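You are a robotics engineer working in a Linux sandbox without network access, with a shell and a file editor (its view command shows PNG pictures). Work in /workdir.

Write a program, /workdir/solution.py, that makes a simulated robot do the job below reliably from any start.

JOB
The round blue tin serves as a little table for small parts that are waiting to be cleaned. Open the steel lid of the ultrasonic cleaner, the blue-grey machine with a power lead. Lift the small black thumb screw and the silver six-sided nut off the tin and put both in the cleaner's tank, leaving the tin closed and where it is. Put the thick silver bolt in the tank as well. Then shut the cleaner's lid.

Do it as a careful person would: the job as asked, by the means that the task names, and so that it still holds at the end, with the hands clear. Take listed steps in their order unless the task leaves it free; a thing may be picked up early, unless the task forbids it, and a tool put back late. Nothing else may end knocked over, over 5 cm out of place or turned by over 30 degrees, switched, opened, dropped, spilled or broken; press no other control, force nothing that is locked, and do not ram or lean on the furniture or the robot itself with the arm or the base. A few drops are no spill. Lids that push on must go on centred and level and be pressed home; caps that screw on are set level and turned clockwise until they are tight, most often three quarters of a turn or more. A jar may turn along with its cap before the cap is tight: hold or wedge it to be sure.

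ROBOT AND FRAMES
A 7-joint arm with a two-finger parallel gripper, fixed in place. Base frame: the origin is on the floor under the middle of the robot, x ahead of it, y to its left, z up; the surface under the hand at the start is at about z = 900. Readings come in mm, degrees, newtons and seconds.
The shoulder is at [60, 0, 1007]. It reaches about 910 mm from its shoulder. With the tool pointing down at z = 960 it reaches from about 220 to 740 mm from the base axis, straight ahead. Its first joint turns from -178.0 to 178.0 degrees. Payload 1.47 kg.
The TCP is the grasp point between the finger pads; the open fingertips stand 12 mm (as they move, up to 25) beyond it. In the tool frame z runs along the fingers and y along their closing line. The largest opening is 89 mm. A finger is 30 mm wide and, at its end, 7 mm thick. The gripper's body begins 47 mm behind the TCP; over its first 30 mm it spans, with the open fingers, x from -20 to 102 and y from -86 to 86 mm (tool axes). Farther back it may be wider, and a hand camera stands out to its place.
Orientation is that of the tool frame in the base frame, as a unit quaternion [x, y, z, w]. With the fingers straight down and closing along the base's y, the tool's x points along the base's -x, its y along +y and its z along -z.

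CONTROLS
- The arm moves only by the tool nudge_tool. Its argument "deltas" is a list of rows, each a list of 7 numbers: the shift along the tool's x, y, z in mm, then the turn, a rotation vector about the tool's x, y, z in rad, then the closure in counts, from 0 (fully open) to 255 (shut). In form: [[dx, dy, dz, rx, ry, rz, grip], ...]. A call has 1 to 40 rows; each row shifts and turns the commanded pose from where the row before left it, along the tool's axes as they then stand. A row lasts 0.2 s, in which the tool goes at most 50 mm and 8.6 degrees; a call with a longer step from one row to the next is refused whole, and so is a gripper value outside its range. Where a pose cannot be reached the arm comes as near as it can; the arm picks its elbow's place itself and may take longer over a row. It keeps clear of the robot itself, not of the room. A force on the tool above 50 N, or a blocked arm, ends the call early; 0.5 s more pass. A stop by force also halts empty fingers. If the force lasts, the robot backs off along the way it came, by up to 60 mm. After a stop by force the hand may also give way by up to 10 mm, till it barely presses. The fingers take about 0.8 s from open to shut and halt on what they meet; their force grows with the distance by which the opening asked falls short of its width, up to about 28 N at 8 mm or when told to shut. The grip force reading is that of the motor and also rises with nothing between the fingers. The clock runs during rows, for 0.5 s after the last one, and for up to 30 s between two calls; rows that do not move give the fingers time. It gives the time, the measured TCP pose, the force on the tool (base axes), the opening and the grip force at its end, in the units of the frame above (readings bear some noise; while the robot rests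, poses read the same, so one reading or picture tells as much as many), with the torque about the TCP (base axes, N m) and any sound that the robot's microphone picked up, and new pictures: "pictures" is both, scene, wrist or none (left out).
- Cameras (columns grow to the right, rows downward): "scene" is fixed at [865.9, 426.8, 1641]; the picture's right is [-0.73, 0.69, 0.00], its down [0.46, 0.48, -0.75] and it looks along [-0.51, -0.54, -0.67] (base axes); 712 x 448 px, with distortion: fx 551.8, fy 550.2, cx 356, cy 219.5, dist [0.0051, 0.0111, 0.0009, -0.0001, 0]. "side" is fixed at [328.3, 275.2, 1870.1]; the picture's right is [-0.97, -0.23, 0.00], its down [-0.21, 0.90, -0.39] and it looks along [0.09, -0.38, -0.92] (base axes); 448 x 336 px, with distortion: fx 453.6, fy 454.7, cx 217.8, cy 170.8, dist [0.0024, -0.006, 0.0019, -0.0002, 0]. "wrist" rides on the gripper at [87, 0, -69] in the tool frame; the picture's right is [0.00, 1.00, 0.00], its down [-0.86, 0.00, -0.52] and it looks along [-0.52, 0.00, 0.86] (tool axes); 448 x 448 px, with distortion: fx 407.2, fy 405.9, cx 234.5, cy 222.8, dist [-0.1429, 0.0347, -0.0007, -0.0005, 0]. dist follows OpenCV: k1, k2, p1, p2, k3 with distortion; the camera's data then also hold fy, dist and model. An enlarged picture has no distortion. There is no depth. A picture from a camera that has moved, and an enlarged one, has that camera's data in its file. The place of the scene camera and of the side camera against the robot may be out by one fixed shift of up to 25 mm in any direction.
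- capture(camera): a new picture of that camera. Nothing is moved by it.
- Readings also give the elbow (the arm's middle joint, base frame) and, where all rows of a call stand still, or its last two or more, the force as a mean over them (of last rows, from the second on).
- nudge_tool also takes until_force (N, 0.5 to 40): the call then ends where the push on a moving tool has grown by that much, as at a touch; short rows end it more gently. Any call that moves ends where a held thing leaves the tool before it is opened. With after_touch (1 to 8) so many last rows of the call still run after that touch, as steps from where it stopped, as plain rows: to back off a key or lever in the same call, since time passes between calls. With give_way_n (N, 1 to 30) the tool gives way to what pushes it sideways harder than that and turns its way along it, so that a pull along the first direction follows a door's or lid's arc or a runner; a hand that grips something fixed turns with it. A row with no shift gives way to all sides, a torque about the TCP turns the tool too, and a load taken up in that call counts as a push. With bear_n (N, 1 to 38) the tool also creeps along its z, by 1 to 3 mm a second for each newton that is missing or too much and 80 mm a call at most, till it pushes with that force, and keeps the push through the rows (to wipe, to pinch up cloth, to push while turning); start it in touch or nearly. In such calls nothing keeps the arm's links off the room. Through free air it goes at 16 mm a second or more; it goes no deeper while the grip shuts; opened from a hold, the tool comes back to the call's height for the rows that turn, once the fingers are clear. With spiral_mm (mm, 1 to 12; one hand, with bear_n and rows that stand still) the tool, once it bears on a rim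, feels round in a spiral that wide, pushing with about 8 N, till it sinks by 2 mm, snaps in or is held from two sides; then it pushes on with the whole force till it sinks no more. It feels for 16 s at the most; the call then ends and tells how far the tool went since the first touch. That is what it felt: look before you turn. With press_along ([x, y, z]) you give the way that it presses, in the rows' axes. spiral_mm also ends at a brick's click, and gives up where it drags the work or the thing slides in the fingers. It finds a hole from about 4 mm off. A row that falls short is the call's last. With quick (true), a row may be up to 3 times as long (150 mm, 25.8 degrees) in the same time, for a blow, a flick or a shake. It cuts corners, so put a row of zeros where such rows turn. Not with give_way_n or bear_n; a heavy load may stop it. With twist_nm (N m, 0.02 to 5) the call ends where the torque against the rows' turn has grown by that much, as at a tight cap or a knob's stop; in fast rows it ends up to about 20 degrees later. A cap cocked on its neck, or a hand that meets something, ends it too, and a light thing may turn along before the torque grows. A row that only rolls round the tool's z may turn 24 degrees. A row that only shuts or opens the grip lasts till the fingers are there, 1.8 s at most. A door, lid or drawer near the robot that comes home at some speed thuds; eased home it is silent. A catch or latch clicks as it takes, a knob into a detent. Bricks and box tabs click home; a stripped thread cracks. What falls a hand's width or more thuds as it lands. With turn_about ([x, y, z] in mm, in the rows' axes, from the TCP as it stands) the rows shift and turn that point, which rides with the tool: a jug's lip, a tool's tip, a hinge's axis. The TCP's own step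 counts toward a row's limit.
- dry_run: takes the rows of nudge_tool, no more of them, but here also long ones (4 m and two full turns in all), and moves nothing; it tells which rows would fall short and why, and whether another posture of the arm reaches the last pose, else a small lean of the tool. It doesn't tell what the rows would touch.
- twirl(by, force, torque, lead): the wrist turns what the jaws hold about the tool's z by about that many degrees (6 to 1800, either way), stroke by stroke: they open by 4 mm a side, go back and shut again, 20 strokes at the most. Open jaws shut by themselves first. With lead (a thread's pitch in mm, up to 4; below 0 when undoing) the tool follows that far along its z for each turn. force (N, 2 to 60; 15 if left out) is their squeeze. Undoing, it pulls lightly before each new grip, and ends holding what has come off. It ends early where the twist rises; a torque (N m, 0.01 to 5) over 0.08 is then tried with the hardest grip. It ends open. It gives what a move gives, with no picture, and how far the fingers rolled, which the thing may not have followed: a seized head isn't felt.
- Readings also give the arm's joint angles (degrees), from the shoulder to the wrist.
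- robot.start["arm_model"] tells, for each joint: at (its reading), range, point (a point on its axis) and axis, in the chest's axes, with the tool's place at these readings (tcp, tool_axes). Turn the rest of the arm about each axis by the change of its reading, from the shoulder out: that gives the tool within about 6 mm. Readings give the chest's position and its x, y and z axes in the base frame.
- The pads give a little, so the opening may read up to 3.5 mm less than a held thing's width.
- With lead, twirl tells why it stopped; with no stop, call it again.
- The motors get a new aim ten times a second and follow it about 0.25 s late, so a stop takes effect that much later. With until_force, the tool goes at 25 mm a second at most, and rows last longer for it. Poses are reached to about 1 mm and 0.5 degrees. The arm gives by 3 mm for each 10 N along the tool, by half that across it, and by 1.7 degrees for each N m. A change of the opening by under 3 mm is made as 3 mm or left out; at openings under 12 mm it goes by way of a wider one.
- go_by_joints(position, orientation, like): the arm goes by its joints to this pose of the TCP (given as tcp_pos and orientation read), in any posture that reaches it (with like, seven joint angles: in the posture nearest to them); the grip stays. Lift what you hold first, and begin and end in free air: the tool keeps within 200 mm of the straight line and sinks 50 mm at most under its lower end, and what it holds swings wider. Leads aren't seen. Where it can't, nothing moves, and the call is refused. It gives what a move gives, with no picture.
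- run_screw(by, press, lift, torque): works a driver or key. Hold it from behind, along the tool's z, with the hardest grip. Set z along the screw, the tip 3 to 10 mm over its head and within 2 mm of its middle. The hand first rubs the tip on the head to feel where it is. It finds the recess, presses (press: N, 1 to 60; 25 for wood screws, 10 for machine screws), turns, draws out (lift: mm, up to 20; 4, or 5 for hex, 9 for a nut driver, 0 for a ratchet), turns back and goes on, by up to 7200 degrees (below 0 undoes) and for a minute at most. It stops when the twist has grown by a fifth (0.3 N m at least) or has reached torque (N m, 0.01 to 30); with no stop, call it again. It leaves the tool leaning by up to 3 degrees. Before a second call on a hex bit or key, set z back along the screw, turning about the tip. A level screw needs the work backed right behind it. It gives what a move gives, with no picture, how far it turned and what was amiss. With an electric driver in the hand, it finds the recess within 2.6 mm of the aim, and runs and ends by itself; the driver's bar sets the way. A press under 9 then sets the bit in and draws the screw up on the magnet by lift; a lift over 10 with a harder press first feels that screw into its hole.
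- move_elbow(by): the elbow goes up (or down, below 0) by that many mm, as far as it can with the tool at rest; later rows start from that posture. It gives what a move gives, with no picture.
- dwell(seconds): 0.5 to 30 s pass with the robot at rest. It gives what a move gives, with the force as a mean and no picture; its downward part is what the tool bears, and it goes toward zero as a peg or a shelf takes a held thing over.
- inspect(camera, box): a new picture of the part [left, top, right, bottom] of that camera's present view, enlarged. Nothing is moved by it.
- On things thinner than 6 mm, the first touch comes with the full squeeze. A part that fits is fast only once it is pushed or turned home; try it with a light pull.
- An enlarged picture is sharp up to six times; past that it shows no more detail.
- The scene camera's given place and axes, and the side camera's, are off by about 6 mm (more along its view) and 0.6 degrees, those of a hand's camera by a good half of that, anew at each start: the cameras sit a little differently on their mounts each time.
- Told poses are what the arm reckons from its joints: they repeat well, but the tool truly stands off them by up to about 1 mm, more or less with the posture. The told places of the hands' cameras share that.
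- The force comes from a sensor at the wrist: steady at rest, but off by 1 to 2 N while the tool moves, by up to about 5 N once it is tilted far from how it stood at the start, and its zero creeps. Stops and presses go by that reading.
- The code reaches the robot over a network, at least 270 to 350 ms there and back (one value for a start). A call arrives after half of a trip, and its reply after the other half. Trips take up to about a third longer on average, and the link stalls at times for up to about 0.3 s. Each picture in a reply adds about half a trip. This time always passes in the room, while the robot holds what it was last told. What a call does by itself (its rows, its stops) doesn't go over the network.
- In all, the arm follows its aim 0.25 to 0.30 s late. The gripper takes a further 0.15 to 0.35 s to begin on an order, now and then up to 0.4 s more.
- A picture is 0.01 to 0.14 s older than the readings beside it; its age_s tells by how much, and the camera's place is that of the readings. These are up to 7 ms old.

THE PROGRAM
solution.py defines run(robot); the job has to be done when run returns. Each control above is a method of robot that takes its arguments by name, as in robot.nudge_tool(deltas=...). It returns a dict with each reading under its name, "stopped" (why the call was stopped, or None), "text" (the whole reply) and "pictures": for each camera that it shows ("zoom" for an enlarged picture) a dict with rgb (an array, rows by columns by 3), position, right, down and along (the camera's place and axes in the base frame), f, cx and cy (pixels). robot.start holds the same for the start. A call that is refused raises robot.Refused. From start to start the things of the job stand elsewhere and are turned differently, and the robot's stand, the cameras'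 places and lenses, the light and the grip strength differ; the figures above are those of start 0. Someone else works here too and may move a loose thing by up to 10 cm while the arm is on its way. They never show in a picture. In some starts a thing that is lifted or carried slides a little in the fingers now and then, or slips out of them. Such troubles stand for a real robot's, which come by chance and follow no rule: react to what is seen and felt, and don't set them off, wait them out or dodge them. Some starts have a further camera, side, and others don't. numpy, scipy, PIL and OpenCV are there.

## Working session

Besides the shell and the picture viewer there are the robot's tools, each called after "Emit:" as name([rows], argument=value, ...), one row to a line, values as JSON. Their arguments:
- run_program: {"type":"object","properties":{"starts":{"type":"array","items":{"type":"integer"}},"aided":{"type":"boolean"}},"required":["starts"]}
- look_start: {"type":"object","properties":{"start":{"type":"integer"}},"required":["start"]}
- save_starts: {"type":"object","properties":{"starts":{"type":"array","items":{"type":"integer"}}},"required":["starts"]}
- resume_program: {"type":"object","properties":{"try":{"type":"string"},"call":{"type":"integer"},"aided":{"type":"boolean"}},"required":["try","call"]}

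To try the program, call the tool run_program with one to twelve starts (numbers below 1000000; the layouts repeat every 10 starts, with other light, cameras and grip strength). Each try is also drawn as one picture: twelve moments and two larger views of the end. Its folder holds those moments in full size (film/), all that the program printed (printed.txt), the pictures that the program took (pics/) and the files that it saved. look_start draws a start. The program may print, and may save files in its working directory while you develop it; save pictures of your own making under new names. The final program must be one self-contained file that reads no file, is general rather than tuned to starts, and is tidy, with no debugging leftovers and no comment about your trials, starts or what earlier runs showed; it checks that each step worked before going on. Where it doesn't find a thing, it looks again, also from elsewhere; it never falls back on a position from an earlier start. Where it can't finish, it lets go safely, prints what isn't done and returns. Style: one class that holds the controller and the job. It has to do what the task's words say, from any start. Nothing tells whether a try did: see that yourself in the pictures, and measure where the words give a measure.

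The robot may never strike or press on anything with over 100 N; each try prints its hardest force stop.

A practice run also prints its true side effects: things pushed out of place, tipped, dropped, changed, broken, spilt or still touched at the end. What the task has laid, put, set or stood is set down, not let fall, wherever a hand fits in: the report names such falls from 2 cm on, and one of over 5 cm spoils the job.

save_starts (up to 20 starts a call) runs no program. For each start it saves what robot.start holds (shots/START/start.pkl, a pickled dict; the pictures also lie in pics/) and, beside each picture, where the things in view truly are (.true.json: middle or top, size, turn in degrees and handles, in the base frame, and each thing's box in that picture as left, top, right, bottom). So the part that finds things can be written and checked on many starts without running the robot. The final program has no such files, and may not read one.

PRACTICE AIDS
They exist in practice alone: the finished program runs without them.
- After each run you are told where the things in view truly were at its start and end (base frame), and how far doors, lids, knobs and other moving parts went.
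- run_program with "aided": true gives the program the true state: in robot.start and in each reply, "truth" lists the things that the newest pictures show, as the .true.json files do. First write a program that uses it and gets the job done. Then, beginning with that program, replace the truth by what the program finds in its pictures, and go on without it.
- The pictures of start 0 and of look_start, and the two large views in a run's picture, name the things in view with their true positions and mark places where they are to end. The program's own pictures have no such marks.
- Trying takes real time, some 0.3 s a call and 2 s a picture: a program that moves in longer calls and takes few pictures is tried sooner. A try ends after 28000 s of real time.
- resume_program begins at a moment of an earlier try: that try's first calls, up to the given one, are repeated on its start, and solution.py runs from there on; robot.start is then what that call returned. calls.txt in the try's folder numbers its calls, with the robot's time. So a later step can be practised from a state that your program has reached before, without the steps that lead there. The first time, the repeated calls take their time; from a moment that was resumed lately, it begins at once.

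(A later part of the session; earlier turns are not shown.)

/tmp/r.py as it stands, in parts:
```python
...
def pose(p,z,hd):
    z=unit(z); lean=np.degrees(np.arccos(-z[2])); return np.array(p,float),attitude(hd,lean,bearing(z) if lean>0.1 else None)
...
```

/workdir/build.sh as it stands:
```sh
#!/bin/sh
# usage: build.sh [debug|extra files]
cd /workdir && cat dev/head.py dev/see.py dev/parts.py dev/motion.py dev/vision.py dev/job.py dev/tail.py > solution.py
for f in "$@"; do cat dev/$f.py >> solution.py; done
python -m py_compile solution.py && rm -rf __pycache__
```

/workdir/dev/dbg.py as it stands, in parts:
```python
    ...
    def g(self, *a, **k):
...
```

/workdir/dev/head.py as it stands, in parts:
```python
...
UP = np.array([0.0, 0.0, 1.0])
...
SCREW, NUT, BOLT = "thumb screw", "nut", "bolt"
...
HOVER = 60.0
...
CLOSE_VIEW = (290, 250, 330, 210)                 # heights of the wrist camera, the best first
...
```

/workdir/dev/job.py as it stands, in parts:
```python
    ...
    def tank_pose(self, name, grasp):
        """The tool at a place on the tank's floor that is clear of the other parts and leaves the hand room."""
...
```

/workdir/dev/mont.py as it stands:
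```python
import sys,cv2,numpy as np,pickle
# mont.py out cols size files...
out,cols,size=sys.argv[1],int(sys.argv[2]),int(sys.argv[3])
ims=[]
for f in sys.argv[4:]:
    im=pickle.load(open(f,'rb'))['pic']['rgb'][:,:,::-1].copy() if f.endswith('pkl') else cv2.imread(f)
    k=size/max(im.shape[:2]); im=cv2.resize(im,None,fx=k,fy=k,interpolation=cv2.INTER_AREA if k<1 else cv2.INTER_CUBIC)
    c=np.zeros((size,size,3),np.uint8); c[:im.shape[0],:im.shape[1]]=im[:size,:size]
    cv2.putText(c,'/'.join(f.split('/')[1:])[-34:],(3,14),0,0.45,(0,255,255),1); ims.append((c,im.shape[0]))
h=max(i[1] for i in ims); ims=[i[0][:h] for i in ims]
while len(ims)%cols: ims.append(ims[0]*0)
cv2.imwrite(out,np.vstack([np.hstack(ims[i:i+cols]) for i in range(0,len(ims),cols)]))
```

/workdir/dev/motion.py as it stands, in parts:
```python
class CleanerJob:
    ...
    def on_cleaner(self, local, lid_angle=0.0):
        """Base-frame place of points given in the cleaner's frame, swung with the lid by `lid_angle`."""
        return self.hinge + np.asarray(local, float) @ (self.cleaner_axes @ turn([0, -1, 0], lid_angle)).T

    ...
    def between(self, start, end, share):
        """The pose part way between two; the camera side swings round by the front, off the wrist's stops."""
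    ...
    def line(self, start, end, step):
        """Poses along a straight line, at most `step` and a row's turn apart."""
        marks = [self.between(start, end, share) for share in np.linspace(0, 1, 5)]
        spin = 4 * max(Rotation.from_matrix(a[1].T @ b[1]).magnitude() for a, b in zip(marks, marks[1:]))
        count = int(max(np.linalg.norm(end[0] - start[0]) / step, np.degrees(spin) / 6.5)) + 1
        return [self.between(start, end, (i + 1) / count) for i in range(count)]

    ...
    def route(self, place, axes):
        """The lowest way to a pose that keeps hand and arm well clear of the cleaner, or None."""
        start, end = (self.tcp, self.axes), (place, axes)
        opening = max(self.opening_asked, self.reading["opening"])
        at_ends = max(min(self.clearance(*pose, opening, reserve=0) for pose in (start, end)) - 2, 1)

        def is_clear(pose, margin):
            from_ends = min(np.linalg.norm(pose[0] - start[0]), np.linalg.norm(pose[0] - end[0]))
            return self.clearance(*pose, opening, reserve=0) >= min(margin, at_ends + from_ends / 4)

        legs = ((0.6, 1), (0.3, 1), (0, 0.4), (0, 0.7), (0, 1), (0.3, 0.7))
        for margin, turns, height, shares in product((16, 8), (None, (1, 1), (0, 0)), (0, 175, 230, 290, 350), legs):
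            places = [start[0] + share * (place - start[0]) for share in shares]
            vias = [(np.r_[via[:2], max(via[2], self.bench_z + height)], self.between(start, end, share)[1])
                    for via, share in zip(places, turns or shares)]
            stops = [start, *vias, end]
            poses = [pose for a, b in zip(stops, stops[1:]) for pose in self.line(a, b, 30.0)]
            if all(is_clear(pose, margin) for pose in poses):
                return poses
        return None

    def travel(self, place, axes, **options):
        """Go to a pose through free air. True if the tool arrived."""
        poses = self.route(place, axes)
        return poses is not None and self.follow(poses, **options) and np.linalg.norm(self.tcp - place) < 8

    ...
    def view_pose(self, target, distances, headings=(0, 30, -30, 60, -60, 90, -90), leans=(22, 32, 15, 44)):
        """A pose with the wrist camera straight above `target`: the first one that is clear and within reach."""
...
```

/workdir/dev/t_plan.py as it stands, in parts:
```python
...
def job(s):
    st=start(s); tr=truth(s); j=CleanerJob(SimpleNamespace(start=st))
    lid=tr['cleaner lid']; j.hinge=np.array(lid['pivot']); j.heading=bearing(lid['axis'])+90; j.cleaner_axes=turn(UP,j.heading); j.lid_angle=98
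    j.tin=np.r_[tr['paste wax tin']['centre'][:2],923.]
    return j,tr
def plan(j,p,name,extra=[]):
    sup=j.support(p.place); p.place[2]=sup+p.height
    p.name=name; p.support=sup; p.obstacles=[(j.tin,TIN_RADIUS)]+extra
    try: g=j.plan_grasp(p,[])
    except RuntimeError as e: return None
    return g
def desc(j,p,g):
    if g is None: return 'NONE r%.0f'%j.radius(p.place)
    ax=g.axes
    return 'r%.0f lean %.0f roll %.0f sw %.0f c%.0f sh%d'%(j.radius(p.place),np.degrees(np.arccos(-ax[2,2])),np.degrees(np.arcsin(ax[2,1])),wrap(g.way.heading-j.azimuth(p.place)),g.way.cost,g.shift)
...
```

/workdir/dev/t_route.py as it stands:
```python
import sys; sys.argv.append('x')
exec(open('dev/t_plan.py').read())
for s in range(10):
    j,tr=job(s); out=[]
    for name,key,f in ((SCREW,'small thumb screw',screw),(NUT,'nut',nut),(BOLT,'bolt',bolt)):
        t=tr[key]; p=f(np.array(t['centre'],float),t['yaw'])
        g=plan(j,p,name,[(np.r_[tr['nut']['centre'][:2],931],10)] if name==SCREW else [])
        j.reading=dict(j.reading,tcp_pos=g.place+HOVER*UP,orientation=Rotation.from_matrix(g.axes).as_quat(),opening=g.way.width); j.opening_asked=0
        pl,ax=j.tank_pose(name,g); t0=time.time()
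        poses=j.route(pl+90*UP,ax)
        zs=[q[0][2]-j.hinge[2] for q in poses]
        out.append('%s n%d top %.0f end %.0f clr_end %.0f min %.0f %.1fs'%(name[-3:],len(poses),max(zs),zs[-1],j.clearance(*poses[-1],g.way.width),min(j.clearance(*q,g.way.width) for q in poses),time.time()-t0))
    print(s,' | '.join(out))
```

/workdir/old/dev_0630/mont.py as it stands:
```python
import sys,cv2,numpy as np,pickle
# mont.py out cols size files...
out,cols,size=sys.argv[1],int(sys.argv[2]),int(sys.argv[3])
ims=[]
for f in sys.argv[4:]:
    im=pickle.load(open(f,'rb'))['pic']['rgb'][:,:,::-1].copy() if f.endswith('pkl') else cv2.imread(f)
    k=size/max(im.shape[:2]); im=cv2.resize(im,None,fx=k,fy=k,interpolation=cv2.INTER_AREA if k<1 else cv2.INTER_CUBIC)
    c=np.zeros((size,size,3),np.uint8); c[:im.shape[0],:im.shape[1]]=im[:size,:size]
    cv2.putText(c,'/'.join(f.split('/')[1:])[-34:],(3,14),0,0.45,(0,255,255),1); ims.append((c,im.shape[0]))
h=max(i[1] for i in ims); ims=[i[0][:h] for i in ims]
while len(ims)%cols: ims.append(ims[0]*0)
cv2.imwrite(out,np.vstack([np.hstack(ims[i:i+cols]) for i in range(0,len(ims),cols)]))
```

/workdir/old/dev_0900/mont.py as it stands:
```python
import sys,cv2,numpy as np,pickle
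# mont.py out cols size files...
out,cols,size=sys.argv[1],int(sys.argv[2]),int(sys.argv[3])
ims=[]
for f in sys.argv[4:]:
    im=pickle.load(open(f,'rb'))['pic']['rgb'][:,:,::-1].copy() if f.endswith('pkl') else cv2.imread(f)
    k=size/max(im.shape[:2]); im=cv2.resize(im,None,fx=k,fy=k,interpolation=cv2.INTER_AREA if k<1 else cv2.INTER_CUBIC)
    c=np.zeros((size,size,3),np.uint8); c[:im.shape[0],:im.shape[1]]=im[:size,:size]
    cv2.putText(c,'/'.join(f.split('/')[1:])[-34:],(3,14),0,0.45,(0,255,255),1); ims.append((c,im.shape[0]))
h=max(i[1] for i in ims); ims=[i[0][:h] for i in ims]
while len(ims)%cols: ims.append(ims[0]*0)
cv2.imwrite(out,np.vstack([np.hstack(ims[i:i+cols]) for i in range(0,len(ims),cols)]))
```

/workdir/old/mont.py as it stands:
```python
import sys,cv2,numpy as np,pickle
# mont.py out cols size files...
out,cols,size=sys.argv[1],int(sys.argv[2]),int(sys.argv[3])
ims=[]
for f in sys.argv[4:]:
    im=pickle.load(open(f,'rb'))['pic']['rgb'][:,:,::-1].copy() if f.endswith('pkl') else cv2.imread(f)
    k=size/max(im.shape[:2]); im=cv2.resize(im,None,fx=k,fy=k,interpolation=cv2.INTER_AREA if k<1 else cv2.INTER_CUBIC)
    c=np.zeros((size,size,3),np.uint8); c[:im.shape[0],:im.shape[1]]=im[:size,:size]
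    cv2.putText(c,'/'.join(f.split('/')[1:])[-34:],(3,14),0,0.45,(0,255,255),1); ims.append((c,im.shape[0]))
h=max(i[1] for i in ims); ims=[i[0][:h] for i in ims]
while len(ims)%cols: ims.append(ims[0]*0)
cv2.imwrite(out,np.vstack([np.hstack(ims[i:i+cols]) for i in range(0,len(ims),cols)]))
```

```bash
cd /workdir; for d in runs/021_*; do echo $d; grep -E "DROP|RESULT|LEANT|pick.*False|travel|ROUTE|STOP" $d/log.txt | cut -c1-130; done
```

```text
runs/021_start101
DROP screw [276, -29, 0] -> [160, -11, -124] r533 tilt 74 yaw -50 
134 #27 travel [277.3, 495.3, 989.6] z[-0.21, -0.42, -0.88] -> False 
134 #27 pick <G [277.3, 495.3, 929.6] z[-0.21, -0.42, -0.88] hd63 w16 sh0> -> False 
RESULT FAIL the hand cannot get at the thumb screw [160, -11, -124] r533 tilt 74 yaw -50
DROP nut [105, 31, 45] -> [81, 47, -65] r487 tilt 180 yaw -48 IN
RESULT ok nut [81, 47, -65] r487 tilt 180 yaw -48
DROP bolt [160, -125, 45] -> [139, -169, -124] r475 tilt 120 yaw -59 
282 #67 pick <G [367.3, 362.7, 925.5] z[0.0, 0.0, -1.0] hd-12 w10 sh0> -> False 
DROP bolt [129, -135, 22] -> [169, -121, -124] r511 tilt 120 yaw 0 
DROP bolt [131, -71, 45] -> [341, -137, -122] r679 tilt 60 yaw -1 
RESULT ok bolt [59, 8, -61] r448 tilt 60 yaw 3
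runs/021_start103
DROP screw [251, -30, 12] -> [239, -6, -124] r583 tilt 74 yaw 6 
DROP screw [205, -13, 24] -> [157, -46, -124] r497 tilt 74 yaw -64 
DROP screw [168, -44, 45] -> [171, 134, -124] r560 tilt 73 yaw 24 
RESULT FAIL the thumb screw is nowhere to be seen [171, 134, -124] r560 tilt 73 yaw 24
DROP nut [224, 15, 23] -> [222, 20, -126] r571 tilt 0 yaw 86 
DROP nut [87, 34, 45] -> [84, -28, -65] r426 tilt 180 yaw -60 IN
RESULT ok nut [84, -28, -65] r426 tilt 180 yaw -60
DROP bolt [188, 39, 32] -> [230, 34, -123] r582 tilt 60 yaw -0 
DROP bolt [195, 27, 23] -> [184, 43, -123] r540 tilt 60 yaw 5 
DROP bolt [186, 42, 15] -> [160, -13, -124] r504 tilt 119 yaw -47 
RESULT ok bolt [67, 7, -63] r418 tilt 119 yaw 6
runs/021_start104
DROP screw RIM [121. -20.   0.] -> [122, -20, 8] r415 tilt 0 yaw 74 
RESULT FAIL the thumb screw is nowhere to be seen [122, -20, 8] r415 tilt 0 yaw 74
DROP nut [158, 26, 45] -> [449, 270, -1022] r838 tilt 90 yaw -57 
399 #119 pick <G [641.8, 163.3, 948.5] z[0.0, 0.0, -1.0] hd15 w18 sh0> -> False 
RESULT FAIL the nut is nowhere to be seen [449, 270, -1022] r838 tilt 90 yaw -57
562 #183 pick <G [731.8, -3.4, 928.0] z[0.2, -0.04, -0.98] hd-12 w10 sh0> -> False 
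  STOP {} 611.5 [735.5, 65.8, 988.2] time: 611.5 | tcp_pos: [735.5, 65.8, 988.2] | orientation: [0.919, -0.368, 0.127, 0.054] | co
613 #197 pick <G [735.6, 65.1, 928.6] z[0.2, -0.19, -0.96] hd-43 w10 sh0> -> False 
DROP bolt [193, -30, 45] -> [184, -138, -125] r451 tilt 172 yaw -70 
  STOP {} 714.3 [480.7, 61.2, 1074.6] time: 714.3 | tcp_pos: [480.7, 61.2, 1074.6] | orientation: [0.893, -0.449, -0.019, -0.02] |
DROP bolt [154, -105, 45] -> [208, -86, -122] r481 tilt 60 yaw 21 
DROP bolt RIM [ 67 -88   0] -> [68, -89, 3] r343 tilt 60 yaw 3 
RESULT ok bolt [68, 1, -61] r374 tilt 60 yaw 1
runs/021_start108
DROP screw [181, -27, 45] -> [146, -22, -124] r442 tilt 74 yaw 89 
DROP screw [110, -23, 45] -> [40, -5, -61] r345 tilt 90 yaw -75 IN
RESULT ok thumb screw [40, -5, -61] r345 tilt 90 yaw -75
DROP nut [181, 22, 45] -> [221, 3, -126] r521 tilt 180 yaw -60 
DROP nut [192, 10, 23] -> [279, -57, -122] r567 tilt 90 yaw -76 
DROP nut [183, -14, 30] -> [177, 37, -122] r488 tilt 90 yaw -66 
331 #57 pick <G [502.1, -216.9, 928.0] z[-0.15, 0.15, -0.98] hd315 w18 sh0> -> False 
357 #60 pick <G [508.2, -222.6, 927.3] z[-0.1, 0.1, -0.99] hd315 w18 sh-10> -> False 
383 #63 pick <G [507.7, -213.5, 929.1] z[-0.33, 0.09, -0.94] hd345 w18 sh0> -> False 
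RESULT ok nut [92, 38, -61] r410 tilt 90 yaw -1
DROP bolt [190, 6, 46] -> [165, 50, -123] r482 tilt 60 yaw 10 
DROP bolt [155, 38, 45] -> [152, 24, -123] r461 tilt 105 yaw 67 
RESULT FAIL the hand cannot get at the bolt [152, 24, -123] r461 tilt 105 yaw 67
```

```bash
cd /workdir; echo 101; sed -n '/DROP screw/,/RESULT/p' runs/021_start101/log.txt | head -12 | cut -c1-170; echo 103; awk '/DROP screw \[168/,/RESULT/' runs/021_start103/log.txt | cut -c1-150; echo 104;  awk '/DROP screw RIM/,/RESULT/' runs/021_start104/log.txt | head -4 | cut -c1-150; echo 108; awk '/DROP nut \[183/,/RESULT/' runs/021_start108/log.txt | grep -v "None\|changes" | cut -c1-150
```

```text
101
DROP screw [276, -29, 0] -> [160, -11, -124] r533 tilt 74 yaw -50 
120 #22 sight_part thumb screw [400.4, 589.7, 945.0] -> None 
  changes 1 [[407, 595], [270, 488], [236, 451], [434, 368]]
126 #25 sight_part thumb screw [406.8, 595.1, 908.0] -> None 
130 #27 sight_part thumb screw [269.8, 488.1, 908.0] -> <[271.9, 484.6, 907.0] h7 n12 hd103 obs1> 
130 #27 plan_grasp <[271.9, 484.6, 907.0] h7 n12 hd103 obs1> n0 -> <G [277.3, 495.3, 929.6] z[-0.21, -0.42, -0.88] hd63 w16 sh0> 
134 #27 travel [277.3, 495.3, 989.6] z[-0.21, -0.42, -0.88] -> False 
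134 #27 pick <G [277.3, 495.3, 929.6] z[-0.21, -0.42, -0.88] hd63 w16 sh0> -> False 
140 #28 seen_in_tank thumb screw -> False area 0
143 #30 sight_part thumb screw [271.9, 484.6, 907.0] -> <[272.1, 484.4, 907.0] h7 n12 hd103 obs1> 
RESULT FAIL the hand cannot get at the thumb screw [160, -11, -124] r533 tilt 74 yaw -50
103
DROP screw [168, -44, 45] -> [171, 134, -124] r560 tilt 73 yaw 24 
220 #39 sight_part thumb screw [369.2, 395.9, 907.0] -> None 
  changes 3 [[481, 526], [253, 523]]
226 #42 sight_part thumb screw [481.1, 525.8, 908.0] -> None 
230 #44 sight_part thumb screw [253.1, 522.8, 908.0] -> None 
  changes 4 [[470, 532]]
239 #47 sight_part thumb screw [470.4, 531.8, 908.0] -> None 
  changes 5 [[461, 529], [665, 187]]
246 #50 sight_part thumb screw [460.6, 528.7, 908.0] -> None 
251 #52 sight_part thumb screw [664.6, 186.7, 908.0] -> None 
  changes 6 [[249, 526], [329, 408]]
  changes 7 [[252, 528], [487, 511], [91, 633]]
264 #56 sight_part thumb screw [486.8, 511.2, 908.0] -> None 
269 #58 sight_part thumb screw [90.8, 633.2, 908.0] -> None 
  changes 8 []
  changes 9 [[198, 450], [77, 441], [137, 783], [240, 591], [77, 512], [115, 727]]
288 #62 sight_part thumb screw [197.6, 450.5, 908.0] -> None 
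295 #64 sight_part thumb screw [76.6, 441.5, 908.0] -> None 
300 #66 sight_part thumb screw [136.6, 783.5, 908.0] -> None 
304 #68 sight_part thumb screw [239.6, 591.5, 908.0] -> None 
308 #70 sight_part thumb screw [76.6, 512.5, 908.0] -> None 
RESULT FAIL the thumb screw is nowhere to be seen [171, 134, -124] r560 tilt 73 yaw 24
104
DROP screw RIM [121. -20.   0.] -> [122, -20, 8] r415 tilt 0 yaw 74 
140 #25 sight_part thumb screw [450.3, 145.8, 1026.0] -> None 
  changes 1 [[659, 134], [384, 137]]
146 #28 sight_part thumb screw [658.5, 134.4, 908.0] -> None 
108
DROP nut [183, -14, 30] -> [177, 37, -122] r488 tilt 90 yaw -66 
315 #57 sight_part nut [503.1, -210.7, 908.0] -> <[499.1, -213.9, 908.0] h8 n24 hd0 obs1> 
315 #57 plan_grasp <[499.1, -213.9, 908.0] h8 n24 hd0 obs1> n0 -> <G [502.1, -216.9, 928.0] z[-0.15, 0.15, -0.98] hd315 w18 sh0> 
329 #57 feel_down [502.1, -216.9, 928.0] z[-0.15, 0.15, -0.98] -> 16.7 
331 #57 pick <G [502.1, -216.9, 928.0] z[-0.15, 0.15, -0.98] hd315 w18 sh0> -> False 
337 #58 seen_in_tank nut -> False area 447
340 #60 sight_part nut [499.1, -213.9, 908.0] -> <[499.1, -213.5, 908.0] h8 n24 hd0 obs1> 
340 #60 plan_grasp <[499.1, -213.5, 908.0] h8 n24 hd0 obs1> n1 -> <G [508.2, -222.6, 927.3] z[-0.1, 0.1, -0.99] hd315 w18 sh-10> 
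355 #60 feel_down [508.2, -222.6, 927.3] z[-0.1, 0.1, -0.99] -> 11.4 
357 #60 pick <G [508.2, -222.6, 927.3] z[-0.1, 0.1, -0.99] hd315 w18 sh-10> -> False 
363 #61 seen_in_tank nut -> False area 474
366 #63 sight_part nut [499.1, -213.5, 908.0] -> <[500.3, -211.5, 908.0] h8 n24 hd0 obs1> 
366 #63 plan_grasp <[500.3, -211.5, 908.0] h8 n24 hd0 obs1> n2 -> <G [507.7, -213.5, 929.1] z[-0.33, 0.09, -0.94] hd345 w18 sh0> 
381 #63 feel_down [507.7, -213.5, 929.1] z[-0.33, 0.09, -0.94] -> 15.0 
383 #63 pick <G [507.7, -213.5, 929.1] z[-0.33, 0.09, -0.94] hd345 w18 sh0> -> False 
389 #64 seen_in_tank nut -> False area 464
392 #66 sight_part nut [500.3, -211.5, 908.0] -> <[500.3, -211.1, 908.0] h8 n24 hd0 obs1> 
392 #66 plan_grasp <[500.3, -211.1, 908.0] h8 n24 hd0 obs1> n3 -> <G [502.3, -218.5, 929.1] z[-0.09, 0.33, -0.94] hd285 w18 sh0> 
410 #66 feel_down [502.3, -218.5, 929.1] z[-0.09, 0.33, -0.94] -> 0.3 
413 #66 set_jaws 0.0 -> 7.9 
416 #66 pick <G [502.3, -218.5, 929.1] z[-0.09, 0.33, -0.94] hd285 w18 sh0> -> True 
416 #66 tank_pose nut <G [502.3, -218.5, 929.1] z[-0.09, 0.33, -0.94] hd285 w18 sh0> -> ([431.1, -155.0, 985.3] z[0.16, 0.16, -0.97]) 
425 #66 feel_down [431.1, -155.0, 985.3] z[0.16, 0.16, -0.97] -> 7.3 
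429 #66 set_down [431.1, -155.0, 985.3] z[0.16, 0.16, -0.97] 90 35 -> True 
434 #67 seen_in_tank nut -> True area 797
RESULT ok nut [92, 38, -61] r410 tilt 90 yaw -1
```

```bash
cd /workdir; python dev/mont.py m.png 3 420 runs/021_start103/044_enlarge.pkl runs/021_start104/025_enlarge.pkl runs/021_start108/057_enlarge.pkl
```

```text
(no output)
```

View /workdir/m.png

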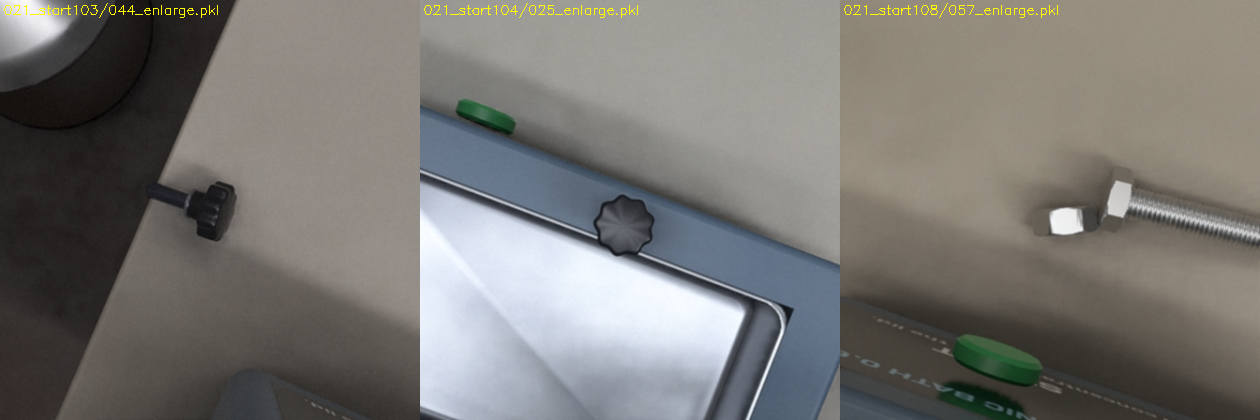

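```bash
cd /workdir; python - <<'E'
m=open('dev/motion.py').read()
old=m[m.index("        legs = ((0.6, 1)"):m.index("    def travel(")]
new='''        legs = ((0.6, 1), (0.3, 1), (0, 0.4), (0, 0.7), (0, 1), (0.3, 0.7))
        heights, turnings = (0, 175, 230, 290, 350), (None, (1, 1), (0, 0))
        for margin, back, turns, height, shares in product((16, 8), (0, HOVER), turnings, heights, legs):
            first, last = ((pose[0] - back * pose[1][:, 2], pose[1]) for pose in (start, end))
            places = [first[0] + share * (last[0] - first[0]) for share in shares]
            vias = [(np.r_[via[:2], max(via[2], self.bench_z + height)], self.between(start, end, share)[1])
                    for via, share in zip(places, turns or shares)]
            stops = [start, first, *vias, last, end] if back else [start, *vias, end]
            poses = [pose for a, b in zip(stops, stops[1:]) for pose in self.line(a, b, 30.0)]
            if all(is_clear(pose, margin) for pose in poses):
                return poses
        return None

'''
open('dev/motion.py','w').write(m.replace(old,new))
E
./build.sh; python dev/t_route.py | cut -c1-150 | head -3; cat > dev/t_route2.py <<'E'
import sys; sys.argv.append('x')
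exec(open('dev/t_plan.py').read())
rng=np.random.default_rng(0); n=0
for s in (1,4,6):
    j,tr=job(s)
    for loc,yaw in [((160,-11),103-45)]+[((rng.uniform(145,175),rng.uniform(-90,20)),rng.uniform(0,360)) for _ in range(5)]+[((rng.uniform(40,130),-rng.uniform(115,140)),rng.uniform(0,360)) for _ in range(2)]:
        f=(screw_lying,nut,bolt)[n%3 if loc!=(160,-11) else 0]; n+=1
        p=f(j.on_cleaner([*loc,0]),j.heading+yaw); g=plan(j,p,'x')
        if g is None: continue
        vp=j.view_pose(p.place,CLOSE_VIEW)
        j.reading=dict(j.reading,tcp_pos=vp[0],orientation=Rotation.from_matrix(vp[1]).as_quat(),opening=g.way.opening); j.opening_asked=g.way.opening
        t0=time.time(); a=j.route(g.place+HOVER*UP,g.axes); t1=time.time()
        j.reading=dict(j.reading,tcp_pos=g.place+HOVER*UP,orientation=Rotation.from_matrix(g.axes).as_quat(),opening=g.way.width); j.opening_asked=0
        pl,ax=j.tank_pose(BOLT if f is bolt else SCREW,g); b=j.route(pl+90*UP,ax)
        print(s,f.__name__,np.round(loc),desc(j,p,g),'in',a and len(a),'%.1fs'%(t1-t0),'out',b and (len(b),round(max(q[0][2] for q in b)-j.hinge[2])),'%.1fs'%(time.time()-t1))
E
python dev/t_route2.py
```

```text
0 rew n11 top 46 end 46 clr_end 24 min 23 0.1s | nut n11 top 45 end 45 clr_end 19 min 19 0.1s | olt n17 top 46 end 46 clr_end 24 min 23 0.1s
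1 rew n11 top 46 end 46 clr_end 24 min 23 0.1s | nut n11 top 45 end 45 clr_end 19 min 19 0.1s | olt n14 top 46 end 46 clr_end 24 min 23 0.1s
2 rew n11 top 46 end 46 clr_end 24 min 23 0.1s | nut n11 top 45 end 45 clr_end 19 min 19 0.1s | olt n9 top 46 end 46 clr_end 24 min 23 0.1s
1 screw_lying [160 -11] r533 lean 24 roll -0 sw -4 c16 sh0 in 11 3.0s out (9, 46) 1.7s
1 nut [164. -60.] r521 lean 20 roll 0 sw -2 c0 sh0 in 10 0.7s out (8, 46) 0.2s
1 screw_lying [163. -10.] r537 lean 16 roll 0 sw -26 c8 sh0 in 13 0.9s out (7, 46) 0.2s
1 nut [173.  -0.] r549 lean 12 roll -0 sw -21 c0 sh5 in 12 1.1s out (7, 46) 0.1s
1 bolt [171. -86.] r521 lean 12 roll -0 sw -21 c45 sh0 in 11 0.1s out (9, 45) 0.1s
1 screw_lying [  56. -137.] r398 lean 20 roll 0 sw -85 c36 sh5 in 22 0.6s out (18, 105) 0.8s
1 nut [  67. -126.] r411 lean 20 roll 0 sw -111 c20 sh0 in 30 0.8s out (23, 106) 0.8s
4 screw_lying [160 -11] r455 lean 24 roll -0 sw -2 c16 sh0 in 12 1.0s out (10, 106) 0.6s
4 nut [163. -48.] r447 lean 20 roll 0 sw -16 c0 sh10 in 13 1.1s out (11, 106) 0.6s
4 bolt [174. -15.] r467 lean 16 roll -0 sw -5 c40 sh0 in 10 0.1s out (8, 46) 0.1s
4 screw_lying [166. -47.] r449 lean 16 roll 0 sw -7 c16 sh0 in 9 0.7s out (7, 46) 0.3s
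4 nut [167. -32.] r454 lean 20 roll 0 sw -25 c0 sh10 in 14 1.1s out (11, 106) 0.6s
4 bolt [  84. -137.] r353 lean 36 roll 0 sw -48 c20 sh10 in 21 0.0s out (17, 106) 0.7s
4 screw_lying [  72. -129.] r342 lean 16 roll -0 sw -90 c8 sh0 in 27 0.7s out (20, 106) 0.8s
6 screw_lying [160 -11] r446 lean 24 roll -0 sw 16 c16 sh0 in 11 0.9s out (10, 106) 0.6s
6 bolt [163. -53.] r450 lean 20 roll -0 sw -15 c20 sh0 in 10 0.8s out (13, 106) 0.6s
6 screw_lying [172. -65.] r459 lean 12 roll 0 sw 10 c16 sh0 in 10 0.1s out (7, 46) 0.1s
6 screw_lying [155. -73.] r444 lean 20 roll 0 sw 9 c8 sh0 in 13 1.1s out (11, 106) 0.6s
6 nut [ 112. -121.] r409 lean 20 roll -0 sw -77 c20 sh0 in 26 0.7s out (22, 106) 0.7s
```

```bash
cd /workdir; ./build.sh; grep -c "pickle\|_log\|Stress" solution.py; awk 'length>120' solution.py | wc -l; md5sum solution.py; cp solution.py old/solution_final_a.py
```

```text
0
0
d81c27681326eea3ae536d9bcf657cdd  solution.py
```

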